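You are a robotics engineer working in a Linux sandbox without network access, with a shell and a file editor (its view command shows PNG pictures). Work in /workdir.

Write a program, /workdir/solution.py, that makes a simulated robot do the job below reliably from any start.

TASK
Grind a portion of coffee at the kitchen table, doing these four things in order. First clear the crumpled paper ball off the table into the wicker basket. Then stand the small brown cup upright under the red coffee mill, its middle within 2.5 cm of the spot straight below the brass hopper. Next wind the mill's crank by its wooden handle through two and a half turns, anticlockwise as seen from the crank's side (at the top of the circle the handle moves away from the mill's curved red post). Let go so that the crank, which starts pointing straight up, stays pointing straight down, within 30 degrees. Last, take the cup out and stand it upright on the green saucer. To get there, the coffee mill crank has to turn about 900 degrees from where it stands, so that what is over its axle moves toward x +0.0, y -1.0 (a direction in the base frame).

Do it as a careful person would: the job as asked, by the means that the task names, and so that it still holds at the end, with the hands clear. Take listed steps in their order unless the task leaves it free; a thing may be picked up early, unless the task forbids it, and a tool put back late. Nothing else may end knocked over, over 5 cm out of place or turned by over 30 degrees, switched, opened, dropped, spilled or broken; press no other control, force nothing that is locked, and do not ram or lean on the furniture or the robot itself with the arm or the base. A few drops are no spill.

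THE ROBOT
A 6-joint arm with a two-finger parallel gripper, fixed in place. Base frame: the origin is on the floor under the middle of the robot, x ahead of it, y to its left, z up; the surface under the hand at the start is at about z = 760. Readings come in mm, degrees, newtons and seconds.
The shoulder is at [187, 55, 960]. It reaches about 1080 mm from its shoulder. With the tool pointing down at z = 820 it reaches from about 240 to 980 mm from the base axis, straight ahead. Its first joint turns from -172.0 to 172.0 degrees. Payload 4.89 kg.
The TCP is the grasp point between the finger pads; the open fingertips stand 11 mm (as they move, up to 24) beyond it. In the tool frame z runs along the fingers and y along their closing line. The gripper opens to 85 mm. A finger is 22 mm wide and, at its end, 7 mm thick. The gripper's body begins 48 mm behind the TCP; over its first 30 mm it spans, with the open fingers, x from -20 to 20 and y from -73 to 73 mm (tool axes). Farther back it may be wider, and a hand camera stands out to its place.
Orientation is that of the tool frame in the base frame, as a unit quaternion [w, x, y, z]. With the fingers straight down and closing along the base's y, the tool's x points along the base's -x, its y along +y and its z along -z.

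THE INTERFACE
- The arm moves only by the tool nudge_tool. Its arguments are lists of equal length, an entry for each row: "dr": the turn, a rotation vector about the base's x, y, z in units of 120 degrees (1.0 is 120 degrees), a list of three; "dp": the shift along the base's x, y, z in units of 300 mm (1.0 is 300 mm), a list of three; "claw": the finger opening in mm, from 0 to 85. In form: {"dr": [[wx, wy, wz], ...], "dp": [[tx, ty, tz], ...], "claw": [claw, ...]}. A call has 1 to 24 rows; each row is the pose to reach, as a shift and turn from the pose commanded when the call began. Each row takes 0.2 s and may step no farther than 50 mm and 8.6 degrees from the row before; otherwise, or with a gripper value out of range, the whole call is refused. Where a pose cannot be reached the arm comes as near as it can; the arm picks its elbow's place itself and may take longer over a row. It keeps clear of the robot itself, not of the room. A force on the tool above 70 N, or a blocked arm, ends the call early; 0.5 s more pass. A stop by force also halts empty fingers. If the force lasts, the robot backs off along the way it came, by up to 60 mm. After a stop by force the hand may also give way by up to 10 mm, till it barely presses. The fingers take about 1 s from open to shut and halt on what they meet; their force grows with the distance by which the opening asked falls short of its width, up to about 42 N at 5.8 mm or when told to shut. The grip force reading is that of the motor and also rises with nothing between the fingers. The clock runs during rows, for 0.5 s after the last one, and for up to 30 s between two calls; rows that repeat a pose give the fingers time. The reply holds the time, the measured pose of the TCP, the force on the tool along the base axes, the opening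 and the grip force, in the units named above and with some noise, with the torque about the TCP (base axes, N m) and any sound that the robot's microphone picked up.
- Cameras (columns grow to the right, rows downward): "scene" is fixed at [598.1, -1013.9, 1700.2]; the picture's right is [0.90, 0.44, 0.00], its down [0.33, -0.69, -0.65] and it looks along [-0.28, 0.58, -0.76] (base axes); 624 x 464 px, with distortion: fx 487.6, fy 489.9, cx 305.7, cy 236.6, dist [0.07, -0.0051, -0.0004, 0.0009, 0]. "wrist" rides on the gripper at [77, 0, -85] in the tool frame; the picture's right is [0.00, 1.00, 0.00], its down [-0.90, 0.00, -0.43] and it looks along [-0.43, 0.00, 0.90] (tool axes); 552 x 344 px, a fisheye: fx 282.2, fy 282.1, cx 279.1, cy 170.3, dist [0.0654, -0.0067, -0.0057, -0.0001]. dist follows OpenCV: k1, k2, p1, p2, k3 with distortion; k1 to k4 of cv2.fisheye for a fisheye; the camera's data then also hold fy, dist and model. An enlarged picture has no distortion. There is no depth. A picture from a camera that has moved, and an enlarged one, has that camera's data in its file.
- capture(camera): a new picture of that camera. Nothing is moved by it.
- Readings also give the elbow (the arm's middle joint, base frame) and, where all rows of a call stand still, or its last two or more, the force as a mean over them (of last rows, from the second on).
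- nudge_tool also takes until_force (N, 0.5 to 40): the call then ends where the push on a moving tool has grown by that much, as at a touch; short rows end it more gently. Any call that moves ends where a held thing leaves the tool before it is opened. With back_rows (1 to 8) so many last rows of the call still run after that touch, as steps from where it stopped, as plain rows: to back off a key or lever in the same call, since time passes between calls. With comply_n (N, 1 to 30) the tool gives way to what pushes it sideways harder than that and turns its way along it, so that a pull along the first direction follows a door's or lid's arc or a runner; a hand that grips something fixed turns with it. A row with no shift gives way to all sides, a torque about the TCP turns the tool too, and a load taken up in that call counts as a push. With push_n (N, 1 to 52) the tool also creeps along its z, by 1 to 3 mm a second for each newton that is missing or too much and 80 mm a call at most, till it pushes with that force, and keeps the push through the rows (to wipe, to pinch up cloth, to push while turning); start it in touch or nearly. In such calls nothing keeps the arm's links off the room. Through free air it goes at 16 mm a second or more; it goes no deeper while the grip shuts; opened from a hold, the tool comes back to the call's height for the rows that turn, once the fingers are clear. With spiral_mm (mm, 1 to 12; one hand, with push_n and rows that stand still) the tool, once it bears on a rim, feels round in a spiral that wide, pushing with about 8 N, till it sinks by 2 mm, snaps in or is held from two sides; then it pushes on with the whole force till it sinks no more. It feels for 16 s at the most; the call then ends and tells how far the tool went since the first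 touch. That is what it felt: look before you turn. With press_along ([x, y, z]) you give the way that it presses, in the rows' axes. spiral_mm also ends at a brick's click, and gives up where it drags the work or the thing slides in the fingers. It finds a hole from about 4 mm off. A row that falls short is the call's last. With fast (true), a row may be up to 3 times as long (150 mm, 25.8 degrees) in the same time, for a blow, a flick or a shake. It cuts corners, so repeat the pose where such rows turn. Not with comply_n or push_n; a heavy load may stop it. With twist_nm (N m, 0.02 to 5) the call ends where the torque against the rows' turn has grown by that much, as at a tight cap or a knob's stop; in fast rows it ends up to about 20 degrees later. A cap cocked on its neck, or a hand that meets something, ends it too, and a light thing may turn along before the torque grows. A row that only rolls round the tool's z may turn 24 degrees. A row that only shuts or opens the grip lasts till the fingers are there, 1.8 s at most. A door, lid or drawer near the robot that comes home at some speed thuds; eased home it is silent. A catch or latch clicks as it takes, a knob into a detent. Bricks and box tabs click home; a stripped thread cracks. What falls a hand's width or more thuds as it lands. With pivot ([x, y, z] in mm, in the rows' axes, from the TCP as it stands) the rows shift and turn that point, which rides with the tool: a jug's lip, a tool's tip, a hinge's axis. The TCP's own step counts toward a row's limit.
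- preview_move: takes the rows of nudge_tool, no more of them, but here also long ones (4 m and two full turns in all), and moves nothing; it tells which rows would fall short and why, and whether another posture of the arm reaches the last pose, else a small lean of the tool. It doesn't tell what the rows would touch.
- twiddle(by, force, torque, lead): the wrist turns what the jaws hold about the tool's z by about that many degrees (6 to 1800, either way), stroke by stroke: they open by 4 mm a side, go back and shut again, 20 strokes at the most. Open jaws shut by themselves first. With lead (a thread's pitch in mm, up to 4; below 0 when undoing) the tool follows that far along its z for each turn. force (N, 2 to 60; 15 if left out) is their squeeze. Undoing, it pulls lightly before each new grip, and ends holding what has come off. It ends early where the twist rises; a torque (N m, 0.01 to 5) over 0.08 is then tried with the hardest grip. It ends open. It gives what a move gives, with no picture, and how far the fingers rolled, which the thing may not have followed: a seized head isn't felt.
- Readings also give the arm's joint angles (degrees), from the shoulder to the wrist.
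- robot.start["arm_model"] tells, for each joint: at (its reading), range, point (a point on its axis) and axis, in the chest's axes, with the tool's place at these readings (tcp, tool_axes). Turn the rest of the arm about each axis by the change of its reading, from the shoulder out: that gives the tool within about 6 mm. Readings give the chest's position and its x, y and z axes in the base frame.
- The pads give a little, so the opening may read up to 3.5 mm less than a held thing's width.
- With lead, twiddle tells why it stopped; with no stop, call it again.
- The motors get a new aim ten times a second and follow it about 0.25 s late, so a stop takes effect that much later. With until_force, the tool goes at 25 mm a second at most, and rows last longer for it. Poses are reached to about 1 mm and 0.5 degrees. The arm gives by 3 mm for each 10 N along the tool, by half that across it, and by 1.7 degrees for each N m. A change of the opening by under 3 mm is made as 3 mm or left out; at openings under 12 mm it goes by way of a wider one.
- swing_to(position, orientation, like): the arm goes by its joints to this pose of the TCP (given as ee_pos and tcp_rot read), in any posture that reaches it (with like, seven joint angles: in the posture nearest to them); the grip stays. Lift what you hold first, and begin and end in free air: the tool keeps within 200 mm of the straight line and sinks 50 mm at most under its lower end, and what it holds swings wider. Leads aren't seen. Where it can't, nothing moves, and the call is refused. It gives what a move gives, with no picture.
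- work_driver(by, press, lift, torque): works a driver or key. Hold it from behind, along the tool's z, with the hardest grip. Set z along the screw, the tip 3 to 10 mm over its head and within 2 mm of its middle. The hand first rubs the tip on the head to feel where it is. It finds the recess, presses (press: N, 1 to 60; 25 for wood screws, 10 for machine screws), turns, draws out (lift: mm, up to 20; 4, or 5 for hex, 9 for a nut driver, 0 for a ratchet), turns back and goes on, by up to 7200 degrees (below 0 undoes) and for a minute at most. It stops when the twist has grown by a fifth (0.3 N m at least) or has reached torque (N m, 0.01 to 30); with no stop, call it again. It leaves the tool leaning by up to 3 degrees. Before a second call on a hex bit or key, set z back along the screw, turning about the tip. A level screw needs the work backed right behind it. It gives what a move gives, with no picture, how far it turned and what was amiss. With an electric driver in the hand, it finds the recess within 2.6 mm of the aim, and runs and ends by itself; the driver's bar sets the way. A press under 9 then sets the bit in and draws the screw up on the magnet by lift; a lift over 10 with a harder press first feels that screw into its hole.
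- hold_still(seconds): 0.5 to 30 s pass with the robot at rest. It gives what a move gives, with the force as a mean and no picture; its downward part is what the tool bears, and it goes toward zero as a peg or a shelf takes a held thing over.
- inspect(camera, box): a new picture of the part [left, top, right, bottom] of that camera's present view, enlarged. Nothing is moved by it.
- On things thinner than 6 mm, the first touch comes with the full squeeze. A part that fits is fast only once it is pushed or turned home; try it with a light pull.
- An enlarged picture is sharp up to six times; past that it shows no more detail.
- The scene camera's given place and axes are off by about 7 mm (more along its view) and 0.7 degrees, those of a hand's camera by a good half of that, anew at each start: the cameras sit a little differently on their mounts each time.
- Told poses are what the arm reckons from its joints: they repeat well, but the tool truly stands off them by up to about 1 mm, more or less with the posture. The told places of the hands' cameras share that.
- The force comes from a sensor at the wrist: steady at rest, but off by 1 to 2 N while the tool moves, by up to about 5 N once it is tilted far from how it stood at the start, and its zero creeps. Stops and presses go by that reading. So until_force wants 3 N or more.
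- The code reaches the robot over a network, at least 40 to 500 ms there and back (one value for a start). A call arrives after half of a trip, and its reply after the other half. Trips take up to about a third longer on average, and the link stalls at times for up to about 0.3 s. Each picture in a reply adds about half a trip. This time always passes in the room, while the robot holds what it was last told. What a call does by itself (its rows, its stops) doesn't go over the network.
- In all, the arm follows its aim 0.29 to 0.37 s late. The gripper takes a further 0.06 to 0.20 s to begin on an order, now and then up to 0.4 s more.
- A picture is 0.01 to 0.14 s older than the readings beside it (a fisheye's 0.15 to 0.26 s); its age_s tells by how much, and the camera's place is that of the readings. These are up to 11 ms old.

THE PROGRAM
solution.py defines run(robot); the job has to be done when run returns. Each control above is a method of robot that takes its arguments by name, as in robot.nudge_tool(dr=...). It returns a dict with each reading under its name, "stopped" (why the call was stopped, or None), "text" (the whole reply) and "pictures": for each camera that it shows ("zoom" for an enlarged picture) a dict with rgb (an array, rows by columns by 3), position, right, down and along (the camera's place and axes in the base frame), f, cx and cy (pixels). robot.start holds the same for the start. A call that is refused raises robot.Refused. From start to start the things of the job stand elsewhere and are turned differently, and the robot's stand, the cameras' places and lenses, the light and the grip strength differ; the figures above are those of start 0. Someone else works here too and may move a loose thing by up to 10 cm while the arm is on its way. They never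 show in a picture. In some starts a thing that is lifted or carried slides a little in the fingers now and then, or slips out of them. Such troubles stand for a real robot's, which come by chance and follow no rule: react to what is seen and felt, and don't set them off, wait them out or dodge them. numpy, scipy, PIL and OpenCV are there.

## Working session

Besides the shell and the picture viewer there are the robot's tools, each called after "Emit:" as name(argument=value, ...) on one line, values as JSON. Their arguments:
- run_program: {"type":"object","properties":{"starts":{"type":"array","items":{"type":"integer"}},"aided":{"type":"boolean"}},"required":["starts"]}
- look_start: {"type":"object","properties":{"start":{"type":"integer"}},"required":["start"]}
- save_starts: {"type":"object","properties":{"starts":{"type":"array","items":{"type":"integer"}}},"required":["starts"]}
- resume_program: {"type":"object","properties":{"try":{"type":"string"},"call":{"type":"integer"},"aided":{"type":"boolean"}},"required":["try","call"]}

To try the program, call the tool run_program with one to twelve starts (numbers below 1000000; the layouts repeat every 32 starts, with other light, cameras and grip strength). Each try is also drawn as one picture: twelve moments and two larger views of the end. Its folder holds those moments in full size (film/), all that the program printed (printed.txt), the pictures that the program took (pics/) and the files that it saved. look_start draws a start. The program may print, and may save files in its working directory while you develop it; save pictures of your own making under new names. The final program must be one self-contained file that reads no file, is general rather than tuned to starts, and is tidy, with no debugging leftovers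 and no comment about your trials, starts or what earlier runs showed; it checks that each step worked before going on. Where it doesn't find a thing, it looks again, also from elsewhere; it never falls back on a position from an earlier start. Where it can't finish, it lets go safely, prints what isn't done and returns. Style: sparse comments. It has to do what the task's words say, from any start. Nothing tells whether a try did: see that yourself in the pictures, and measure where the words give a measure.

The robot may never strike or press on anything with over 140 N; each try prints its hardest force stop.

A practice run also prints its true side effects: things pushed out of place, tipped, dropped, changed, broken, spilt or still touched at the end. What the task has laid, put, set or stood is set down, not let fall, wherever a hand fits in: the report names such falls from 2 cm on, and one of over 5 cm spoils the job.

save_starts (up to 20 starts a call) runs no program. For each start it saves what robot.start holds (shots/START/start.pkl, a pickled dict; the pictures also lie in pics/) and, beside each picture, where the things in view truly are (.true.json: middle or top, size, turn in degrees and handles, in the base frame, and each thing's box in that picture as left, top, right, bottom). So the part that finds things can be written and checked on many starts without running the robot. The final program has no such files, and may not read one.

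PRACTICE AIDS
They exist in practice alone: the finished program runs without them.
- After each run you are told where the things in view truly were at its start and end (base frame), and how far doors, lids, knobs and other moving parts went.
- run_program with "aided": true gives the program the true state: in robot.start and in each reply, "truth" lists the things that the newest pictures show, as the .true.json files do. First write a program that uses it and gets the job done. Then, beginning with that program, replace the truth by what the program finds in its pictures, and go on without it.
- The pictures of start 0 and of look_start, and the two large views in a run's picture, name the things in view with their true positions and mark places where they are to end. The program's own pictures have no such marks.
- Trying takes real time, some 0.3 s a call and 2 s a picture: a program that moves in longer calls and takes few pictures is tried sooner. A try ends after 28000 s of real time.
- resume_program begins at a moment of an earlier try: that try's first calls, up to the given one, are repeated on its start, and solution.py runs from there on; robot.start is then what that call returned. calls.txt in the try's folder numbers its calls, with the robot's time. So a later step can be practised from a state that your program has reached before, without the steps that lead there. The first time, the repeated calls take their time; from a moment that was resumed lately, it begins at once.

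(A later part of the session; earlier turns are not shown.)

```bash
cd /workdir && cat src/b_view.py src/c_find.py
```

```text
# ---------------------------------------------------------------- pictures

def ramp(value, low, high):
    return np.clip((value - low) / (high - low), 0, 1)


def blur(image, sigma):
    return cv2.GaussianBlur(image, (0, 0), sigma)


def pick(image, pixels):
    """Interpolated image values at pixel places; zero outside the image."""
    places = pixels.reshape(-1, pixels.shape[-2], 2).astype(np.float32)
    return cv2.remap(image, places, None, cv2.INTER_LINEAR).reshape(pixels.shape[:-1] + image.shape[2:])


def greyness(red, blue):
    return ramp(blue, 0.1, 0.4) * ramp(blue, 1.05, 0.8) * ramp(red, 0.3, 0.1) * ramp(red, -0.6, -0.4)


# How much a pixel has each look, from its redness, blueness and lightness against the table's.
LOOKS = {
    'red': lambda r, b, l: ramp(r, 0.3, 0.6),
    'brass': lambda r, b, l: ramp(-b, 0.2, 0.6) * ramp(r, -0.2, -0.1) * ramp(r, 0.5, 0.3),
    'green': lambda r, b, l: ramp(-r, 0.06, 0.18) * ramp(-l, 0.2, 0.5) * ramp(-b, -0.3, 0.1),
    'grey': lambda r, b, l: greyness(r, b),
    'white': lambda r, b, l: greyness(r, b) * ramp(b, 0.1, 0.45) * ramp(l, -0.7, -0.2),
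    'dark': lambda r, b, l: ramp(-l, 0.2, 1.0),
    'brown': lambda r, b, l: blur(ramp(r, 0.03, 0.3) * ramp(-l, 0.1, 0.6), 0.7),
    'woven': lambda r, b, l: ramp(blur(np.abs(l - blur(l, 3)), 2), 0.03, 0.1) * ramp(r, -0.12, 0) * ramp(r, 0.5, 0.3),
}


class View:
    """One picture with its camera; clear marks the pixels that nothing known hides."""

    def __init__(self, data, cast=None):
        self.told = np.array(data['position'], float), np.array([data[k] for k in ('right', 'down', 'along')]).T
        self.position, self.axes = self.told
        self.focal = data['f'], data.get('fy', data['f'])
        self.centre = data['cx'], data['cy']
        self.fisheye = data.get('model') == 'fisheye'
        self.dist = np.array(data.get('dist', np.zeros(5)), float)

        colour = blur(np.asarray(data['rgb'], np.float32), 0.6) + 6
        r, g, b = cv2.split(np.log(colour))
        tones = np.dstack([r - g, b - g, g])
        wood = (np.abs(r - g - 0.35) < 0.3) & (np.abs(b - g + 0.7) < 0.45) & (g > np.median(g))
        self.table = np.median(tones[wood] if wood.any() else tones.reshape(-1, 3), 0)
        if cast is not None:
            self.table[:2] = cast
        self.tones, self.colour = tones - self.table, colour / np.exp(self.table[2])
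        self.clear = np.pad(np.ones_like(g)[2:-2, 2:-2], 2)

    def look(self, name):
        return LOOKS[name](*cv2.split(self.tones))

    def mask(self, points):
        cv2.fillConvexPoly(self.clear, cv2.convexHull(self.project(points).astype(np.int32)), 0)

    def remount(self, error):
        """Correct the told camera pose by a shift and a small turn in the camera's own axes."""
        position, axes = self.told
        self.position, self.axes = position + axes @ error[:3], axes @ turn(error[3:], 1.0)

    def project(self, points):
        x, y, z = np.moveaxis((points - self.position) @ self.axes, -1, 0)
        if self.fisheye:
            r = np.sqrt(x * x + y * y) + 1e-9
            t = np.arctan2(r, z)
            scale = t * np.polyval([*self.dist[3::-1], 1], np.minimum(t, 1.4) ** 2) / r
            u, v = x * scale, y * scale
        else:
            k1, k2, p1, p2, k3 = self.dist
            x, y = x / np.maximum(z, 1), y / np.maximum(z, 1)
            r2 = np.minimum(x * x + y * y, 2)
            scale = np.polyval([k3, k2, k1, 1], r2)
            u = x * scale + 2 * p1 * x * y + p2 * (r2 + 2 * x * x)
            v = y * scale + 2 * p2 * x * y + p1 * (r2 + 2 * y * y)
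        return np.stack([u * self.focal[0] + self.centre[0], v * self.focal[1] + self.centre[1]], -1)


def finger_shapes(opening):
    """Corners in the tool frame of the parts of the hand that its camera sees."""
    half, tip = opening / 2, np.interp(opening, [30, 60, OPEN], [26, 22, 14])
    finger = [(half + y, z) for y in (-2, 11) for z in (tip, tip - 45)]
    link = [(half, tip - 38), (half + 27, tip - 38), (80, -62), (18, -62), (half - 14, tip - 44)]
    return [np.array([(x, side * y, z) for x in (-13, 13) for y, z in part])
            for side in (-1, 1) for part in (finger, link)]


# ---------------------------------------------------------------- finding things

def strip(x0, x1, y0, y1):
    return np.mgrid[x0:x1 + 1, y0:y1 + 1].reshape(2, -1).T


def patch(inner, outer):
    places = strip(-outer, outer, -outer, outer)
    size = np.hypot(*places.T)
    return places[(size >= inner) & (size <= outer)]


def mirrored(places):
    return np.vstack([places, places * [-1, 1]])


# Each layer of a template is a look, a height, the places that it covers and a weight.
TEMPLATES = {
    'mill': [('red', 8, strip(-30, 30, 60, 190), 0.45), ('red', 8, mirrored(strip(48, 70, 55, 195)), -0.3),
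             ('red', 150, np.vstack([patch(0, 28), strip(-10, 10, 30, 90)]), 0.35),
             ('red', 150, mirrored(strip(48, 75, -40, 10)), -0.3), ('red', 80, patch(0, 10) + [0, 116], 0.15),
             ('brass', 240, patch(15, 46), 0.3), ('red', 240, patch(0, 46), -0.3)],
    'saucer': [('green', 18, patch(45, 74), 1.0), ('green', 18, patch(84, 100), -1.0)],
    'basket': [('woven', 92, patch(88, 110), 0.6), ('woven', 50, patch(75, 95), 0.4),
               ('woven', 92, patch(122, 140), -0.6), ('woven', 9, patch(0, 55), -0.4)],
    'cup': [('grey', 58, patch(16, 29), 1.0), ('grey', 58, patch(33, 42), -1.0),
            ('dark', 20, patch(0, 16), 0.3), ('white', 20, patch(0, 16), -0.3)],
    'ball': [('white', 22, patch(0, 23), 1.0), ('white', 22, patch(35, 46), -1.0), ('dark', 22, patch(0, 18), -0.7)],
}

# Each outline is the points of a convex solid and the change of tones from outside to inside, if that is known.
OUTLINES = {
    'mill': [(ring(51.1, 247, 48), None),
             (np.array([(x, y, z) for x in (-34.5, 34.5) for y in (56, 200) for z in (0, 11.4)]), (1, 0, 0))],
    'saucer': [(ring(78, 20, 48), (-1, -0.3, -0.5))],
    'cup': [(ring(30.2, 58.5), (-0.8, 0.8, 0))],
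}


def match(views, template, centre, span, step, yaws=(0.0,), allowed=None):
    """The best score of a template within span of centre, with its foot and yaw."""
    margin = int(max(np.hypot(*layer[2].T).max() for layer in template) / step) + 2
    reach = margin + int(span / step)
    grid = centre + step * np.moveaxis(np.mgrid[-reach:reach + 1, -reach:reach + 1, 0:1][..., 0], 0, -1)
    scores = np.zeros((len(yaws), *grid.shape[:2]), np.float32)
    for look, height, places, weight in template:
        shown, seen = 0, 0
        for view in views:
            values = pick(np.dstack([view.look(look) * view.clear, view.clear]), view.project(grid + height * UP))
            shown, seen = shown + values[..., 0], seen + values[..., 1]
        enough = max(1, len(views) / 5)
        image = np.dstack([shown, seen]) / np.maximum(seen, enough)[..., None]
        for score, yaw in zip(scores, yaws):
            cells = np.rint(places @ turn(UP, yaw)[:2, :2].T / step).astype(int) + margin
            kernel = np.zeros((2 * margin + 1,) * 2, np.float32)
            np.add.at(kernel, tuple(cells.T), 1 / len(places))
            share, cover = cv2.split(cv2.filter2D(image, -1, kernel))
            score += weight * (share + (weight < 0) * np.maximum(0.4 - cover, 0)) / np.maximum(cover, 0.4)
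    scores, grid = scores[:, margin:-margin, margin:-margin], grid[margin:-margin, margin:-margin]
    if allowed:
        scores[:, ~allowed(grid)] = -1
    k, i, j = np.unravel_index(np.argmax(scores), scores.shape)
    match.last = scores, grid
    return scores[k, i, j], Thing(grid[i, j], yaws[k])


def edges(view, thing, outline, reach, count=60):
    """Points along an outline, their normals and nearest edges in the picture, and how many points were in sight."""
    corners, tones = outline
    pixels = view.project(thing.world(corners))
    loop = cv2.convexHull(pixels.astype(np.float32), returnPoints=False)[:, 0]
    loop = np.append(loop, loop[0])
    run = np.append(0, np.cumsum(gap(pixels[loop[1:]], pixels[loop[:-1]])))
    points = np.column_stack([np.interp(np.linspace(0, run[-1], count, False), run, c) for c in corners[loop].T])
    pixels = view.project(thing.world(points))
    zoom = max(1, view.focal[0] / np.linalg.norm(thing.world(points.mean(0)) - view.position))
    normals = zoom * unit(np.roll(pixels, -1, 0) - np.roll(pixels, 1, 0) + 1e-9)[:, ::-1] * [1, -1]
    offsets = np.arange(-reach - 1, reach + 1.1, 0.25)
    probes = pixels[:, None] + offsets[:, None] * normals[:, None]
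    colour, tone = (values[:, :-8] - values[:, 8:] for values in (pick(view.colour, probes), pick(view.tones, probes)))
    change, offsets = np.linalg.norm(colour, axis=-1), offsets[4:-4]
    if tones:
        change *= ramp(tone @ tones, 0, 0.1)
    best = np.argmax(change * (1 - 0.4 * np.abs(offsets) / reach), 1)
    strength = change[np.arange(count), best]
    weights = np.maximum(change - 0.6 * strength[:, None], 0) * (np.abs(offsets - offsets[best, None]) < 1.3) + 1e-9
    shift = (weights * offsets).sum(1) / weights.sum(1)
    visible = pick(view.clear, probes).min(1) > 0.9
    found = visible & (strength > 0.1) & (np.abs(shift) < reach - 0.5)
    return points[found], normals[found] / zoom ** 2, (pixels + shift[:, None] * normals)[found], visible.sum()


def fit(views, things, mount=None):
    """Move things, and the camera's mount if one is given, till their outlines lie on edges.

    Returns the mount and the share of each thing's visible outline that does.
    """
    def place(values):
        for thing, (x, y, yaw) in zip(things.values(), values[6:].reshape(-1, 3)):
            thing.foot[:2], thing.yaw = (x, y), yaw
        for view in views if mount is not None else ():
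            view.remount(values[:6])

    def misses(values):
        place(values)
        return [((view.project(things[name].world(points)) - pixels) * normals).sum(1)
                for view, name, points, normals, pixels, _ in seen]

    values = np.concatenate([np.zeros(6) if mount is None else mount, *([*t.foot[:2], t.yaw] for t in things.values())])
    prior = np.append(np.zeros(6), values[6:])
    slack = np.array([3] * 3 + [0.25] * 3 + [30] * 3 * len(things))
    for reach in (6, 4, 2.5):
        seen = [(view, name, *edges(view, thing, outline, reach))
                for view in views for name, thing in things.items() for outline in OUTLINES[name]]
        for _ in range(3):
            miss = np.concatenate(misses(values))
            weight = 1 / (1 + (4 * miss / reach) ** 2)
            slopes = np.array([np.concatenate(misses(values + step)) - miss for step in 0.01 * np.diag(slack)]) / 0.01
            values = values - slack * np.linalg.solve((slopes * weight) @ slopes.T + np.eye(len(slack)),
                                                      slopes @ (weight * miss) + (values - prior) / slack)
        place(values)
    counts = {name: np.zeros(2) for name in things}
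    for (_, name, *_, visible), miss in zip(seen, misses(values)):
        counts[name] += [np.sum(np.abs(miss) < 1.3), visible]
    return values[:6], {name: good / max(visible, 20) for name, (good, visible) in counts.items()}


def best_bar(views, points, ways, beside):
    """Of brown bars through points at each whole degree, the one that shows best and its lead over the others."""
    total, seen = 0, 0
    for view in views:
        across = beside * unit(np.cross(ways, points - view.position))
        pixels = view.project(np.stack([points, points + across, points - across]))
        middle, left, right = pick(view.look('brown'), pixels)
        clear = pick(view.clear, pixels).min(0)
        total += (clear * np.maximum(middle - np.maximum(left, right), -0.1)).sum(-1)
        seen += clear.sum(-1)
    scores = ndimage.gaussian_filter1d(total / np.maximum(seen, points.shape[1] * len(views) / 3), 3, mode='wrap')
    best = np.argmax(scores)
    return float(best), scores[best] - max(scores[np.abs(wrap(np.arange(360) - best)) > 25].max(), 0)


def cup_yaw(views, foot):
    radii, heights = np.array([(37, 50), (41, 50), (45, 48), (48, 44), (50, 38), (49, 31)], float).T[..., None]
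    points = foot + radii * heading(np.arange(360.0))[:, None] + heights * UP
    return best_bar(views, points, np.gradient(points, axis=1), 7)


def crank_angle(views, mill):
    points = mill.world(crank_handle(np.arange(360.0)[:, None], np.arange(76.0, 126, 6)))
    return best_bar(views, points, heading(mill.yaw), 17)
```

```bash
cd /workdir && cat src/c_stereo.py src/d_room.py src/e_eyes.py
```

```text
# ---------------------------------------------------------------- other things on the table

class Overhead:
    """A picture redrawn as by a camera at the same place that looks straight down."""
    FOCAL, HALF = 240, 400
    WINDOW = 2 * strip(-2, 2, -2, 2).astype(np.int16)

    def __init__(self, view):
        self.position = view.position
        cells = np.arange(-self.HALF, self.HALF + 8, 8) - 0.5
        sparse = view.project(view.position + np.dstack(np.broadcast_arrays(cells, cells[:, None], -self.FOCAL)))
        pixels = pick(sparse.astype(np.float32), (np.dstack(np.meshgrid(*[np.arange(2 * self.HALF)] * 2)) + 0.5) / 8)
        colour = blur(pick(view.colour, pixels), 0.8)
        clear = cv2.erode((pick(view.clear, pixels) > 0.9).astype(np.uint8), np.ones((9, 9)))
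        edge = cv2.Canny(cv2.convertScaleAbs(colour, alpha=100), 22, 50, L2gradient=True) * clear
        self.edges = np.argwhere(edge)[::3, ::-1]
        self.texture = colour - blur(colour, 3.5)
        comb = np.array([1, 0] * 4 + [1], np.float32)
        self.scale = clear / (np.sqrt(cv2.sepFilter2D((self.texture ** 2).sum(2), -1, comb, comb)) + 0.03)

    def patches(self, cells):
        cells = cells.astype(np.int16)[:, None]
        return (cv2.remap(self.texture, cells + self.WINDOW, None, cv2.INTER_NEAREST).reshape(len(cells), -1),
                cv2.remap(self.scale, cells, None, cv2.INTER_NEAREST)[:, 0])

    def edge_points(self, others):
        """Places in the room of this picture's edges, where two other pictures clearly show the same patch."""
        if not len(self.edges):
            return np.zeros((0, 3))
        own, scale = self.patches(self.edges)
        top = self.position[2] - TABLE
        depths = 1 / np.linspace(1 / (top + 30), 1 / (top - TALLEST), 110)
        slopes = (self.edges - self.HALF) / self.FOCAL
        agree = np.zeros((len(others), len(depths), len(own)), np.float32)
        for other, scores in zip(others, agree):
            apart = self.position - other.position
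            for depth, score in zip(depths, scores):
                cells = (apart[:2] + depth * slopes) * self.FOCAL / (depth - apart[2]) + self.HALF
                patches, scales = other.patches(np.rint(cells))
                score[:] = np.einsum('ij,ij->i', own, patches) * scale * scales
        agree = np.sort(agree, 0)[-2:].mean(0)
        best = agree.argmax(0)
        rival = np.where(np.abs(np.arange(len(depths))[:, None] - best) > 4, agree, -1).max(0)
        points = self.position + depths[best, None] * np.column_stack([slopes, -np.ones(len(own))])
        return points[agree.max(0) > np.maximum(0.7, rival + 0.03)]


class Clutter:
    """Distances to whatever else stands on the table, taken as solid from each edge seen down to the table."""
    CELL, SQUASH = 5.0, np.array([1, 1, 0.5])
    OWN = {'cup': (60, 85), 'ball': (42, 60), 'saucer': (84, 70), 'basket': (128, TALLEST)}

    def __init__(self, views, room):
        pictures = [Overhead(view) for view in views]
        clouds = [p.edge_points(sorted(pictures, key=lambda other: gap(other.position, p.position))[1:6]) * self.SQUASH
                  for p in pictures]
        points = np.vstack(clouds)
        votes = sum(cKDTree(cloud).query(points, distance_upper_bound=7)[0] < 7 for cloud in clouds)
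        points = points[votes >= 3] / self.SQUASH
        other = (points[:, 2] > TABLE + 12) & (room.to_mill(points, True) > 35) & (gap(points, room.arm.base) > 280)
        for name, (radius, top) in self.OWN.items():
            other &= (gap(points, room.things[name].foot) > radius) | (points[:, 2] > TABLE + top)
        points = points[other]
        groups = cKDTree(points * self.SQUASH).query_ball_point(points * self.SQUASH, 9)
        points = np.array([points[group].mean(0) for group in groups if len(group) >= 4]).reshape(-1, 3)
        points[:, 2] += 0.3 * np.maximum(points[:, 2] - TABLE - 120, 0)  # the top of a tall thing is easily missed

        feet = np.array([thing.foot for thing in room.things.values()])
        self.corner = np.append(feet[:, :2].min(0) - 380, TABLE)
        size = np.append(np.ptp(feet[:, :2], axis=0) + 760, TALLEST + 200) // self.CELL
        cells = np.rint((points - self.corner) / self.CELL).astype(int)
        cells = cells[np.all((cells >= 0) & (cells < size), 1)]
        tops = np.full(size[:2].astype(int), -1)
        tops[0, 0] = 0
        np.maximum.at(tops, tuple(cells[:, :2].T), cells[:, 2])
        self.field = ndimage.distance_transform_edt(np.arange(size[2]) > tops[..., None], self.CELL).astype(np.float32)
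        self.points = points

    def distance(self, points):
        cells = np.clip(np.rint((points - self.corner) / self.CELL).astype(int), 0, np.array(self.field.shape) - 1)
        return self.field[cells[..., 0], cells[..., 1], cells[..., 2]].astype(float)


# ---------------------------------------------------------------- free room

def block(coordinates, *spans):
    """Signed distance to the region where each coordinate lies within its span."""
    beyond = [np.maximum(low - c, c - high) for c, (low, high) in zip(coordinates, spans)]
    return np.sqrt(sum(np.maximum(b, 0) ** 2 for b in beyond)) + np.minimum(np.max(beyond, 0), 0)


def lathed(points, foot, rings):
    """Signed distance to a stack of upright rings, each (inner radius, outer radius, bottom, top)."""
    radius, height = gap(points, foot), points[..., 2] - foot[2]
    return np.min([block((radius, height), (a or -b, b), (low, high)) for a, b, low, high in rings], 0)


def rod(points, a, b, radius):
    along = np.clip((points - a) @ (b - a) / np.sum((b - a) ** 2), 0, 1)
    return np.linalg.norm(points - a - along[..., None] * (b - a), axis=-1) - radius


class Room:
    """What stands on the table, and the ways of the arm between it."""
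    SHAPES = {'cup': [(0, 33, 0, CUP_HEIGHT), (0, 45, 15, 50)],
              'ball': [(0, 32, 0, 36)],
              'saucer': [(0, 50, 0, SAUCER_FLOOR), (55, SAUCER_RADIUS, 0, SAUCER_HEIGHT)],
              'basket': [(72, 100, 0, 50), (84, BASKET_RADIUS + 3, 50, BASKET_HEIGHT + 2)]}
    MILL = [(0, HOPPER_RADIUS, 230, HOPPER_HEIGHT), (0, 44, 210, 230), (0, 37, 176, 210), (0, 34, 125, 176),
            (0, 12, 110, 125)]
    AMPLE, TIGHT = 28.0, 9.0

    def __init__(self, arm):
        self.arm, self.things, self.crank = arm, {}, 0.0
        self.clutter = None

    def to_mill(self, points, crank):
        p = self.things['mill'].local(points)
        x, y, z = np.moveaxis(p, -1, 0)
        parts = [lathed(p, np.zeros(3), self.MILL), block((x, y, z), (-36, 36), (54, 202), (-40, 12)),
                 block((x, np.hypot(y, z - AXLE_HEIGHT)), (0, 72), (-10, 10)),
                 rod(p, np.array([-39, 0, AXLE_HEIGHT]), AXLE_HEIGHT * UP, 8)]
        parts += [rod(p, a, b, 18) for a, b in zip(POST, POST[1:])]
        if crank:
            parts += [rod(p, np.array([63, 0, AXLE_HEIGHT]), crank_handle(self.crank, 63), 9),
                      rod(p, crank_handle(self.crank, 70), crank_handle(self.crank, 124), HANDLE_RADIUS + 2)]
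        return np.min(parts, 0)

    def distance(self, points, ignore=()):
        """Distance to the nearest obstacle; the well-known mill is credited a few mm."""
        nearest = self.clutter.distance(points) if self.clutter else points[..., 2] - TABLE - TALLEST
        for name, thing in self.things.items():
            if name == 'mill':
                near = (gap(points, thing.world(np.array([25, 50, 0]))) < 240) & (points[..., 2] < TABLE + 350)
                own = self.to_mill(points[near], 'crank' not in ignore) + 6
            elif name not in ignore:
                near = (gap(points, thing.foot) < 210) & (points[..., 2] < TABLE + 210)
                own = lathed(points[near], thing.foot, self.SHAPES[name])
            else:
                continue
            nearest[near] = np.minimum(nearest[near], own)
        return nearest

    def clearance(self, poses, opening, ignore=(), load=np.zeros((0, 4))):
        """Room left round the arm, the hand and its load at each pose; negative if out of reach."""
        position, axes = poses[..., :3], tool_axes(poses)
        links, radii, reached = self.arm.spheres(position, axes)
        hand = np.vstack([load, hand_spheres(opening)])
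        centres = np.concatenate([position[..., None, :] + hand[:, :3] @ axes.swapaxes(-1, -2), links], -2)
        radii = np.concatenate([hand[:, 3], radii])
        above = (centres[..., 2] - radii - TABLE)[..., len(load):].min(-1)
        room = np.minimum((self.distance(centres, ignore) - radii).min(-1), 6 * above)
        return np.where(reached, room, -50)

    def route(self, start, goal, opening, ignore=(), load=np.zeros((0, 4)), low=False):
        """Stops that lead from start to goal, and the least clearance once a cramped start is left."""
        cramp = max(0.0, self.TIGHT - self.clearance(start, opening, ignore, load))

        def room_at(poses):
            return self.clearance(poses, opening, ignore, load) + cramp * (stride(poses - start) < 45)

        def cost(vias):
            ends = np.broadcast_to([start, goal], vias.shape)
            stops = np.concatenate([ends[:, :1], vias, ends[:, 1:]], 1)
            legs = np.diff(stops, axis=1)
            length = stride(legs)
            samples = stops[:, :3, None] + np.linspace(0, 1, 14)[:, None] * legs[:, :, None]
            lack = np.maximum(self.AMPLE - room_at(samples), 0)
            height = (samples[..., 2] - min(start[2], goal[2])).mean(-1)
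            return (length * (1 + (lack ** 2).mean(-1) / 25 + low * height / 40)).sum(1) + lack.max((1, 2)) ** 2

        pool = [np.linspace(start, goal, 4)[1:3]]
        for rise in (0, 25, 60, 110, 180, 280):
            level = max(start[2], goal[2]) + rise
            for first, second in ((0, 1), (0, 0.5), (0.5, 1), (0.25, 0.75)):
                vias = start + np.outer([first, second], goal - start)
                vias[:, 2] = level
                pool.append(vias)
        pool = np.array(pool)
        costs = cost(pool)
        random = np.random.default_rng(0)
        for spread in (0, 90, 70, 50, 35, 20):
            if spread:
                tries = pool[np.argsort(costs)[:4]].repeat(14, 0)
                tries += random.normal(size=tries.shape) * spread * [1, 1, 0.4, 0.5, 0, 0]
                tries[..., 2] = np.maximum(tries[..., 2], min(start[2], goal[2]))
                pool, costs = np.concatenate([pool, tries]), np.concatenate([costs, cost(tries)])
            stops = [*pool[np.argmin(costs)], goal]
            room = room_at(dense([start, *stops], 8, 4))
            if room.min() >= min(self.AMPLE, room[0], room[-1]) - 3 and (spread or not low):
                break
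        return stops, room.min()


# ---------------------------------------------------------------- looking

class Eyes:
    """Finds the things and keeps the room up to date."""
    HEIGHT = 430.0
    AREAS = np.array([(160, -40, 0), (-110, -140, 0), (-370, 0, 0)], float)
    FARTHER = np.array([(-370, -340, 0), (100, -380, 0), (-650, -100, 0), (430, -100, 0)], float)
    # The height to aim at, the distance to look from, the search step and the least score.
    SIGHTS = {'saucer': (20, 190, 4, 0.45), 'basket': (60, 230, 4, 0.33),
              'cup': (CUP_HEIGHT, 150, 2.5, 0.55), 'ball': (18, 150, 2.5, 0.5)}
    HEAD = np.vstack([ring(HOPPER_RADIUS + 1, HOPPER_HEIGHT), ring(35, 125)])

    def __init__(self, robot, hand, room, travel):
        self.robot, self.hand, self.room, self.travel = robot, hand, room, travel
        self.things, self.arm = room.things, room.arm
        self.mount, self.cast = np.zeros(6), None
        self.latest, self.doubted, self.handle_known = {}, {}, False

    def wrist_view(self, data, load=None):
        view = View(data, self.cast)
        pose = self.hand.measured
        for shape in finger_shapes(self.hand.width) + ([] if load is None else [load[:, :3]]):
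            view.mask(pose[:3] + shape @ tool_axes(pose).T)
        view.remount(self.mount)
        return view

    def picture(self, load=None):
        self.hand.read(self.robot.hold_still(seconds=0.5))
        return self.wrist_view(self.robot.capture(camera='wrist')['pictures']['wrist'], load)

    def behind_mill(self, view):
        """The same view without what the mill's head hides of the table."""
        view = copy.copy(view)
        view.clear = view.clear.copy()
        if view.position[2] > TABLE + HOPPER_HEIGHT + 40:
            view.mask(self.things['mill'].world(self.HEAD))
        return view

    def resting(self, name, foot):
        """The foot of a thing, at the height of what it stands on."""
        holder, radius, floor = {'cup': ('saucer', 60, SAUCER_FLOOR),
                                 'ball': ('basket', 90, BASKET_FLOOR)}.get(name, (None, 0, 0))
        inside = holder in self.things and gap(foot, self.things[holder].foot) < radius
        return np.append(foot[:2], TABLE + floor * inside)

    def spot(self, name, views, centre, span):
        """The thing within span of centre, or None."""
        def free(feet):
            ignore = {'cup': ('cup', 'saucer', 'ball'), 'ball': ('ball', 'basket', 'saucer')}[name]
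            return self.room.distance(feet + 15 * UP, ignore) > 8

        _, _, step, least = self.SIGHTS[name]
        views = [self.behind_mill(view) for view in views]
        score, thing = match(views, TEMPLATES[name], centre, span, step * (2 if span > 200 else 1),
                             allowed=free if self.room.clutter and span < 200 and name in ('cup', 'ball') else None)
        thing.foot = self.resting(name, thing.foot)
        if score < least or name in OUTLINES and fit(views, {name: thing})[1][name] < 0.45:
            return None
        return thing

    # ---- the whole table

    def circle(self, centre):
        """Pictures from high above, taken round a place or as near to it as the arm reaches."""
        home = bearing(self.arm.base - centre)
        azimuths = home + np.arange(-100, 101, 40.0)
        nearer = np.array([0, 25, -25, 50, -50, 75, -75, 100, 150, -150, 200, 250, 300])[:, None, None] * heading(home)
        rounds = self.arm.untwisted(posed(centre + 40 * heading(azimuths) + nearer + self.HEIGHT * UP, azimuths, 3.0))
        usable = self.room.clearance(rounds, OPEN) > 20
        best = np.argmax(usable.sum(1))
        poses, views = rounds[best, usable[best]], []
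        if len(poses) and stride(poses[0] - self.hand.pose) > stride(poses[-1] - self.hand.pose):
            poses = poses[::-1]
        for pose in poses:
            self.travel(pose)
            views.append(self.picture())
        return views

    def guess_mill(self):
        """The mill's rough place, from the start's pictures or else from new ones taken elsewhere."""
        foot = np.append(self.arm.base[:2], TABLE)
        for direction in (None, 0, -50, 50, -100, 100)['mill' in self.things:]:
            if direction is None:
                pictures = self.robot.start['pictures']
                views = [View(pictures['scene']), self.wrist_view(pictures['wrist'])]
                self.hand.move([shifted(self.hand.pose, max(0, TABLE + self.HEIGHT - self.hand.pose[2]) * UP)])
            else:
                views = self.circle(foot + 560 * heading(direction))[::2]
                views.append(View(self.robot.capture(camera='scene')['pictures']['scene']))
            score, self.things['mill'] = match(views, TEMPLATES['mill'], foot, 950, 14, np.arange(0, 360, 15.0))
            if score > 0.45:
                return
        raise Trouble('the mill is not in sight')

    def settle_mill(self, views):
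        """Fix the mill's place, and with it how the hand's camera sits on its mount."""
        _, mill = match(views, TEMPLATES['mill'], self.things['mill'].foot, 400, 12, np.arange(0, 360, 15.0))
        score, mill = match(views, TEMPLATES['mill'], mill.foot, 24, 3, mill.yaw + np.arange(-15, 16, 2.5))
        self.things['mill'] = mill
        landmarks = {'mill': mill, 'saucer': self.spot('saucer', views, mill.foot, 650)}
        mount, shares = fit(views, {name: thing for name, thing in landmarks.items() if thing}, self.mount)
        if score < 0.6 or shares['mill'] < 0.55:
            raise Trouble('the mill is not in sight')
        self.mount = mount

    def survey(self, wanted=tuple(SIGHTS)):
        """Look over the table round the mill till the wanted things are found, and map the rest."""
        if not self.room.clutter:
            self.guess_mill()
        places, visited, views = list(self.things['mill'].world(self.AREAS)), [], []
        while places:
            for place in places[::-1] if gap(places[0], self.hand.pose) > gap(places[-1], self.hand.pose) else places:
                views += self.circle(place)
                visited.append(place)
            self.settle_mill(views)
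            mill = self.things['mill']
            found = {name: self.spot(name, views, mill.world(self.AREAS[1]), 650) for name in self.SIGHTS}
            missing = [name for name in wanted if not found[name]]
            places = [*mill.world(self.AREAS), *(thing.foot for thing in found.values() if thing)]
            places += list(mill.world(self.FARTHER)) if missing else []
            places = [place for place in places if gap(place, visited).min() > 250][:1]
        if missing:
            raise Trouble(f'the {missing[0]} is not in sight')
        for name, thing in found.items():
            if thing:
                self.update(name, thing)
        self.cast = np.median([view.table[:2] for view in views], 0)
        self.room.clutter = Clutter(views, self.room)

    # ---- one thing

    def update(self, name, thing):
        """Note where a thing is seen; returns how far that is from where it was thought to be."""
        known = self.things.get(name, thing)
        moved = gap(known.foot, thing.foot)
        self.things[name] = Thing(thing.foot, known.yaw)
        if name == 'cup' and moved > 20:
            self.handle_known = False
        return moved

    def go_to_see(self, target, distance, ignore, tried):
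        """Take the hand to where its camera has a free view of the target, from a side not yet tried."""
        azimuths, tilts = np.meshgrid(np.arange(0, 360, 12.0), (0, 12, 24, 36))
        poses = self.arm.untwisted(backed(posed(target, azimuths, tilts).reshape(-1, 6), distance))
        cameras = poses[:, :3] + tool_axes(poses) @ [77, 0, -85]
        sight = self.room.distance(np.linspace(target, cameras, 12)[1:], (ignore, 'saucer')).min(0)
        room = self.room.clearance(poses, OPEN)
        score = 2 * np.minimum(room, 28) + np.minimum(sight, 35) - 0.3 * poses[:, 4] - 0.02 * stride(poses - self.hand.pose)
        for azimuth in tried:
            score -= 40 * ramp(np.abs(wrap(poses[:, 3] - azimuth)), 90, 0)
        pose = poses[np.argmax(np.where(room > 10, score, -1e3))]
        self.travel(pose)
        tried.append(pose[3])

    def look_closely(self, name):
        height, distance, _, _ = self.SIGHTS[name]
        tried, views, misses = [], [], 0
        for _ in range(7):
            foot = self.things[name].foot
            self.go_to_see(foot + height * UP, distance, name, tried)
            view = self.picture()
            thing = self.spot(name, [view], foot, 130)
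            if not thing:
                misses += 1
                if misses == 3:
                    break
            elif self.update(name, thing) > 35:
                tried, views = [], []
            else:
                self.latest[name] = view
                views.append(self.behind_mill(view))
                if name != 'cup' or self.handle_known:
                    return True
                self.things[name].yaw, lead = cup_yaw(views, thing.foot)
                if lead > 0.1 or len(views) >= 4 or lead > 0.04 and len(views) >= 2:
                    self.handle_known = True
                    return True
        return False

    def look(self, name):
        """Find a thing anew from close by; if it isn't there, search the table for it."""
        if not self.look_closely(name):
            self.survey([name])
            if not self.look_closely(name):
                raise Trouble(f'the {name} is not in sight')
        return self.things[name]

    def confirm(self, name):
        """Check from just above a grasp that the thing is still there; returns a last correction."""
        foot = self.things[name].foot
        if gap(self.doubted.pop(name, foot + 99), foot) < 8:
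            return np.zeros(3)
        view = self.picture()
        thing = self.spot(name, [view], foot, 30)
        if not thing or gap(thing.foot, foot) > 14:
            self.doubted[name] = foot
            raise Trouble(f'the {name} has moved')
        self.update(name, self.spot(name, [self.latest[name], view], foot, 14) or self.things[name])
        return (self.things[name].foot - foot) * [1, 1, 0]

    def still_there(self, name, load):
        """Whether a holder is still below the hand's load; if it has moved, note where to."""
        foot = self.things[name].foot
        thing = self.spot(name, [self.picture(load)], foot, 130)
        if not thing:
            raise Trouble(f'the {name} is not in sight')
        return gap(thing.foot, foot) < 12 or not self.update(name, thing)

    def read_crank(self):
        """Correct the count of the crank's angle by where its handle is seen."""
        mill, tried, views = self.things['mill'], [], []
        for _ in range(4):
            self.go_to_see(mill.world(np.array([110, 0, AXLE_HEIGHT])), 200, 'crank', tried)
            views.append(self.picture())
            angle, lead = crank_angle(views, mill)
            if len(views) > 1 and lead > 0.08:
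                error = wrap(angle - self.room.crank)
                self.room.crank += error if abs(error) > 7 else 0
                return
        raise Trouble('the crank is not in sight')
```

```bash
cd /workdir && cat src/f_job.py
```

```text
# ---------------------------------------------------------------- the job

def cup_grasp(foot, azimuth, tilt):
    behind, height = np.interp(tilt, [0, 53], [0, 13]), np.interp(tilt, [0, 53], [44, 39])
    return posed(foot + behind * heading(azimuth) + height * UP, azimuth, tilt)


def handle_room(offset, tilt):
    """Roughly the mm between fingers and cup handle, for a hand turned by offset from the handle."""
    toward = np.interp(tilt, [0, 15, 30, 53], [55, 45, 32, 24])
    return np.maximum(toward - np.abs(wrap(offset)), 55 - np.abs(wrap(offset - 180)))


def carried(grasp, points, radius=0.0):
    local = (points - grasp[:3]) @ tool_axes(grasp)
    return np.column_stack([local, np.full(len(local), radius)])


class Job:
    STEEP, FLAT = (0, 12, 25), (53,)
    AROUND = np.arange(0, 360, 6.0)
    BACK, LIFT, ENOUGH = 62.0, 16.0, 16.0
    TRIES = 5

    def __init__(self, robot):
        self.arm = Arm(robot.start)
        self.hand = Hand(robot, self.arm)
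        self.room = Room(self.arm)
        self.eyes = Eyes(robot, self.hand, self.room)
        self.things = self.room.things
        self.holding, self.staged = None, False

    # ---- moving about

    def travel(self, goal, ignore=(), load=np.zeros((0, 4)), low=False):
        opening = self.hand.width if self.holding else self.hand.claw
        stops, room = self.room.route(self.hand.pose, goal, opening, ignore, load, low)
        if room < 2:
            raise Trouble('no free way')
        self.hand.move(stops, **({'step': 16, 'swing': 5} if self.holding else {}))

    def stance_room(self, poses, ignore, opening=OPEN):
        """Clearance at poses and on the way in to them."""
        way = np.stack([raised(poses, back) for back in (0, self.BACK / 2, self.BACK)])
        return np.minimum(self.room.clearance(way, opening, ignore).min(0), self.room.AMPLE)

    def take(self, name, grasp, widths):
        self.hand.move([grasp], step=14)
        width = self.hand.grip(widths[0] - 8)
        if not widths[0] < width < widths[1]:
            raise Trouble(f'the {name} is not in the grip')
        self.holding = name
        self.hand.grip(width - 7)

    def set_down(self, rest):
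        """Lower what is held until it touches near the height given, or twice at another."""
        down, touched = self.hand.pose.copy(), np.inf
        down[2] = rest - 6
        while True:
            stopped = self.hand.follow([down], step=3 if self.hand.pose[2] < rest + 25 else 5, until_force=4)
            if stopped and 'as much as was asked' not in stopped:
                raise Trouble(stopped)
            if not stopped or self.hand.pose[2] < rest + 2 or self.hand.pose[2] > touched - 1.5:
                return
            touched = self.hand.pose[2]

    def let_go(self, opening=OPEN, back=BACK):
        self.hand.grip(opening)
        self.holding = None
        self.hand.move([raised(self.hand.pose, back)], step=14)

    def recover(self):
        """Set down whatever is still held and draw the hand back."""
        if self.holding and self.hand.width > self.hand.claw + 3:
            down = self.hand.pose.copy()
            down[2] = TABLE + 26
            self.hand.follow([down], step=5, until_force=4)
        self.hand.grip(min(OPEN, self.hand.width + 30))
        self.holding = None
        ways = np.array([backed(self.hand.pose, self.BACK), shifted(self.hand.pose, self.BACK * UP), self.hand.pose])
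        room = self.room.clearance(ways, self.hand.claw, ('cup', 'ball', 'crank'))
        self.hand.follow([ways[np.argmax(np.minimum(room, self.room.TIGHT))]], step=10, until_force=15)
        self.hand.grip(OPEN)

    # ---- looking

    def survey(self):
        self.eyes.find_mill_roughly()
        self.eyes.survey(self.travel)

    def look(self, name):
        return self.eyes.look(name, self.travel)

    # ---- the ball

    def ball_in_basket(self):
        ball = self.look('ball')
        return gap(ball.foot, self.things['basket'].foot) < BASKET_RADIUS - 35 and self.look('basket')

    def move_ball(self):
        ball = self.things['ball']
        azimuths, tilts = np.meshgrid(ball.yaw + self.AROUND, (0, 12, 25, 35))
        grasps = self.arm.untwisted(posed(ball.foot + 24 * UP, azimuths, tilts)).reshape(-1, 6)
        askew = np.abs(wrap(grasps[:, 3] - ball.yaw, 180))
        room = self.stance_room(grasps, ('ball',))
        score = room - 0.3 * askew - 0.3 * grasps[:, 4] - 0.02 * np.abs(grasps[:, 3] - self.hand.pose[3])
        grasp = grasps[np.argmax(np.where(room > 4, score, -1e3))]
        self.travel(raised(grasp, self.BACK))
        grasp = shifted(grasp, self.eyes.confirm('ball'))
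        self.take('ball', grasp, (25, 72))
        load = carried(grasp, ball.foot + [18 * UP], 34)
        self.hand.move([shifted(grasp, 40 * UP)], step=12)
        for _ in range(self.TRIES):
            basket = self.things['basket']
            opening = min(OPEN, self.hand.width + 16)
            drops = posed(basket.foot + 8 * heading(self.AROUND) * -1 + (BASKET_FLOOR + 26) * UP, self.AROUND)
            drops = self.arm.untwisted(drops)
            room = np.minimum(self.stance_room(drops, ('ball',), opening),
                              self.stance_room(backed(drops, self.BACK), ('ball',), opening))
            drop = drops[np.argmax(room - 0.03 * np.abs(drops[:, 3] - self.hand.pose[3]))]
            self.travel(backed(drop, 135), ('ball',), load)
            if self.eyes.still_there('basket'):
                break
        else:
            raise Trouble('the basket keeps moving')
        self.set_down(drop[2] - 2)
        self.things['ball'] = Thing([*self.hand.pose[:2], TABLE + BASKET_FLOOR])
        self.let_go(opening, 135)
        self.hand.grip(OPEN)

    # ---- the cup

    def stances(self, foot, tilt):
        """Grasps all round a cup at foot, counted from its handle, and their clearances."""
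        poses = self.arm.untwisted(cup_grasp(foot[..., None, :], self.things['cup'].yaw + self.AROUND, tilt))
        return poses, self.stance_room(poses, ('cup',))

    def cup_load(self, tilt):
        ring = heading(np.arange(0, 360, 45.0))
        outline = np.vstack([ring * 25, ring * 45 + 22 * UP, ring * 45 + 55 * UP])
        return carried(cup_grasp(np.zeros(3), 0.0, tilt), outline)

    def straight_room(self, grasps, drops, tilt):
        way = shifted(np.linspace(grasps, drops, 9), self.LIFT * UP)
        return self.room.clearance(way, 62, ('cup', 'saucer'), self.cup_load(tilt)).min(0)

    def best_carry(self, options):
        """Of (room at the ends, preference, grasp, drop), the one with most room all the way, and that room."""
        best = -1e3, None, None
        for room, _, grasp, drop in sorted(options, key=lambda option: -min(option[0], self.ENOUGH) - option[1])[:4]:
            start, goal = shifted(grasp, self.LIFT * UP), shifted(drop, self.LIFT * UP)
            if min(room, self.ENOUGH) > best[0]:
                stops, between = self.room.route(start, goal, 62, ('cup',), self.cup_load(grasp[4]), low=True)
                rise = max(stop[2] for stop in stops) - max(start[2], goal[2])
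                room = min(room, between + 3, self.ENOUGH) - max(0, rise - 25) / 5
                best = max(best, (room, grasp, drop), key=lambda option: option[0])
        return best

    def direct_carry(self, goal, tilts):
        options = []
        for tilt in tilts:
            grasps, grasp_room = self.stances(self.things['cup'].foot, tilt)
            grasp_room = np.minimum(grasp_room, handle_room(self.AROUND, tilt))
            drops, drop_room = self.stances(goal, tilt)
            drops, drop_room = drops[drop_room > 0], drop_room[drop_room > 0]
            for i in np.flatnonzero(grasp_room > 0) if len(drops) else ():
                between = np.minimum(self.straight_room(grasps[i], drops, tilt), self.ENOUGH)
                liking = 0.2 * (drop_room + grasp_room[i]) + 0.3 * between - 0.01 * np.abs(drops[:, 3] - grasps[i, 3])
                j = np.argmax(np.minimum(drop_room, self.ENOUGH) + liking)
                if tilt < 45 or abs(drops[j, 3] - grasps[i, 3]) < 70:
                    options.append((min(grasp_room[i], drop_room[j]), liking[j], grasps[i], drops[j]))
        return self.best_carry(options)

    def staging_carry(self, goal, tilts):
        """A carry to a free place from where a new grasp takes the cup straight to the goal."""
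        cup, mill = self.things['cup'], self.things['mill']
        places = mill.world(np.mgrid[-200:101:20, -140:81:20, 0:1].reshape(3, -1).T.astype(float))
        places = places[self.room.distance(places + 15 * UP, ('cup',)) > 60]
        ready = np.full((len(places), len(self.AROUND)), -1e3)
        for tilt in tilts:
            drops, drop_room = self.stances(goal, tilt)
            for j in np.flatnonzero(drop_room > min(drop_room.max(), self.ENOUGH) - 3)[::1 if tilt > 45 else 2]:
                grasps = cup_grasp(places, drops[j, 3], tilt)
                room = np.minimum(self.stance_room(grasps, ('cup',)), self.straight_room(grasps, drops[j], tilt) + 3)
                fit = handle_room(self.AROUND[j] - self.AROUND, tilt) - 6
                ready = np.maximum(ready, np.minimum(np.minimum(room, drop_room[j])[:, None], fit))
        useful = ready.max(1) > ready.max() - 8
        places, ready = places[useful], ready[useful]
        options = []
        for tilt in self.STEEP + self.FLAT:
            grasps, grasp_room = self.stances(cup.foot, tilt)
            grasp_room = np.minimum(grasp_room, handle_room(self.AROUND, tilt))
            if grasp_room.max() < 0:
                continue
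            drops, drop_room = self.stances(places, tilt)
            for i in np.flatnonzero(grasp_room > min(grasp_room.max() - 3, self.ENOUGH)):
                rooms = np.broadcast_arrays(grasp_room[i], drop_room, np.roll(ready, i, 1))
                room = np.min(rooms, 0).ravel()
                liking = (0.2 * np.sum(rooms, 0) - 0.01 * np.abs(drops[..., 3] - grasps[i, 3]) - 0.06 * tilt
                          - 0.005 * (gap(places, cup.foot) + gap(places, goal))[:, None]).ravel()
                top = np.argsort(-np.minimum(room, self.ENOUGH) - liking)[:40:2]
                ends = drops.reshape(-1, 6)[top]
                between = np.minimum(self.straight_room(grasps[i], ends, tilt), self.ENOUGH)
                k = np.argmax(np.minimum(room[top], self.ENOUGH) + liking[top] + 0.3 * between)
                options.append((room[top[k]], liking[top[k]] + 0.3 * between[k], grasps[i], ends[k]))
        return self.best_carry(options)

    def plan_carry(self, goal, tilts):
        room, grasp, drop = self.direct_carry(goal, tilts)
        if room < (6 if self.staged else self.ENOUGH - 4):
            staging = self.staging_carry(goal, tilts)
            self.staged = staging[0] > room + 3
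            if self.staged:
                room, grasp, drop = staging
        else:
            self.staged = False
        if room < 1:
            raise Trouble('no way to carry the cup')
        return grasp, drop

    def move_cup(self, target, tilts):
        """Carry the cup onto the target, or else to where it can be grasped for that."""
        goal = self.things[target].foot + (SAUCER_FLOOR if target == 'saucer' else 0) * UP
        grasp, drop = self.plan_carry(goal, tilts)
        self.travel(raised(grasp, self.BACK))
        grasp = shifted(grasp, self.eyes.confirm('cup'))
        self.take('cup', grasp, (50, 69))
        self.hand.move([shifted(grasp, self.LIFT * UP)], step=5)
        try:
            self.travel(shifted(drop, self.LIFT * UP), ('cup',), self.cup_load(grasp[4]), low=True)
            self.set_down(drop[2])
        finally:
            cup, now = self.things['cup'], self.hand.pose
            foot = now[:3] - cup_grasp(np.zeros(3), now[3], grasp[4])[:3]
            self.things['cup'] = Thing([*foot[:2], goal[2] if gap(foot, goal) < 40 else TABLE], cup.yaw + now[3] - grasp[3])
        self.let_go()

    def cup_under_mill(self):
        return gap(self.look('cup').foot, self.things['mill'].foot) < 9

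    def cup_on_saucer(self):
        return gap(self.look('saucer').foot, self.look('cup').foot) < 16

    # ---- the crank

    def crank_grasp(self, angle, side):
        mill = self.things['mill']
        return backed(self.arm.untwisted(posed(mill.world(crank_handle(angle, 114.0)), mill.yaw, 0.0, side)), 7)

    def plan_stroke(self, angle, left):
        """Poses that swing hand and crank together, as far as there is room."""
        sides = np.arange(-54.0, 45.0, 3)[:, None]
        for span in (75, 60, 45, 30, 20):
            span = left if left < span + 10 else span
            swing = np.linspace(0, span + 2.5, int(span / 6) + 2)
            strokes = self.crank_grasp(angle + swing, sides + swing)
            visited = np.concatenate([strokes, backed(strokes[:, [0, -1]], 50)], 1)
            room = self.room.clearance(visited, 42, ('crank',)).min(1)
            best = np.argmax(np.minimum(room, 20) - 0.1 * np.abs(sides[:, 0] + span / 2))
            if room[best] > (16 if span > 40 else 12):
                break
        if room[best] < 4:
            raise Trouble('no room to wind the crank')
        return strokes[best], span

    def wind(self):
        self.hand.grip(42)
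        at_handle = False
        while self.room.crank < WINDING - 1:
            stroke, span = self.plan_stroke(self.room.crank, WINDING - self.room.crank)
            if at_handle:
                swing = np.linspace(self.hand.pose[5], stroke[0, 5], int(abs(self.hand.pose[5] - stroke[0, 5]) / 7) + 2)
                self.hand.move([*backed(self.crank_grasp(self.room.crank, swing), 12), stroke[0]])
            else:
                self.travel(backed(stroke[0], 50))
                self.hand.move([stroke[0]], step=12)
            at_handle = True
            if not 17 < self.hand.grip(12) < 26:
                raise Trouble('the handle is not in the grip')
            try:
                self.hand.move(stroke[1:])
            finally:
                self.room.crank += max(0, self.hand.pose[5] - stroke[0, 5] - 2.5)
            self.hand.grip(42)
        self.hand.move([backed(self.hand.pose, 50)], step=14)
        self.hand.grip(OPEN)

    def crank_wound(self):
        if self.room.crank > 0:
            self.eyes.read_crank(self.travel)
        return self.room.crank > WINDING - 12

    # ---- all of it

    def achieve(self, done, act):
        """Act until the check holds; returns the last trouble if it never does."""
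        trouble = 'it did not hold'
        for attempt in range(self.TRIES + 2):
            try:
                if done():
                    return None
                if attempt <= self.TRIES:
                    act()
            except Trouble as error:
                trouble = str(error)
                print('trouble:', trouble)
                self.recover()
        return trouble

    def withdraw(self):
        rest = self.hand.pose.copy()
        rest[2] = max(rest[2], TABLE + 330)
        try:
            self.travel(rest)
        except Trouble:
            pass


def run(robot):
    job = Job(robot)
    steps = [('find the things', lambda: job.eyes.surveyed, job.survey),
             ('clear the paper ball into the basket', job.ball_in_basket, job.move_ball),
             ('stand the cup under the mill', job.cup_under_mill, lambda: job.move_cup('mill', job.FLAT)),
             ('wind the crank', job.crank_wound, job.wind),
             ('stand the cup on the saucer', job.cup_on_saucer, lambda: job.move_cup('saucer', job.STEEP))]
    for i, (_, done, act) in enumerate(steps):
        trouble = job.achieve(done, act)
        if trouble:
            print(f'Stopped ({trouble}). Not done: ' + '; '.join(step[0] for step in steps[i:]))
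            break
    else:
        print('All four steps are done.')
    job.withdraw()
```

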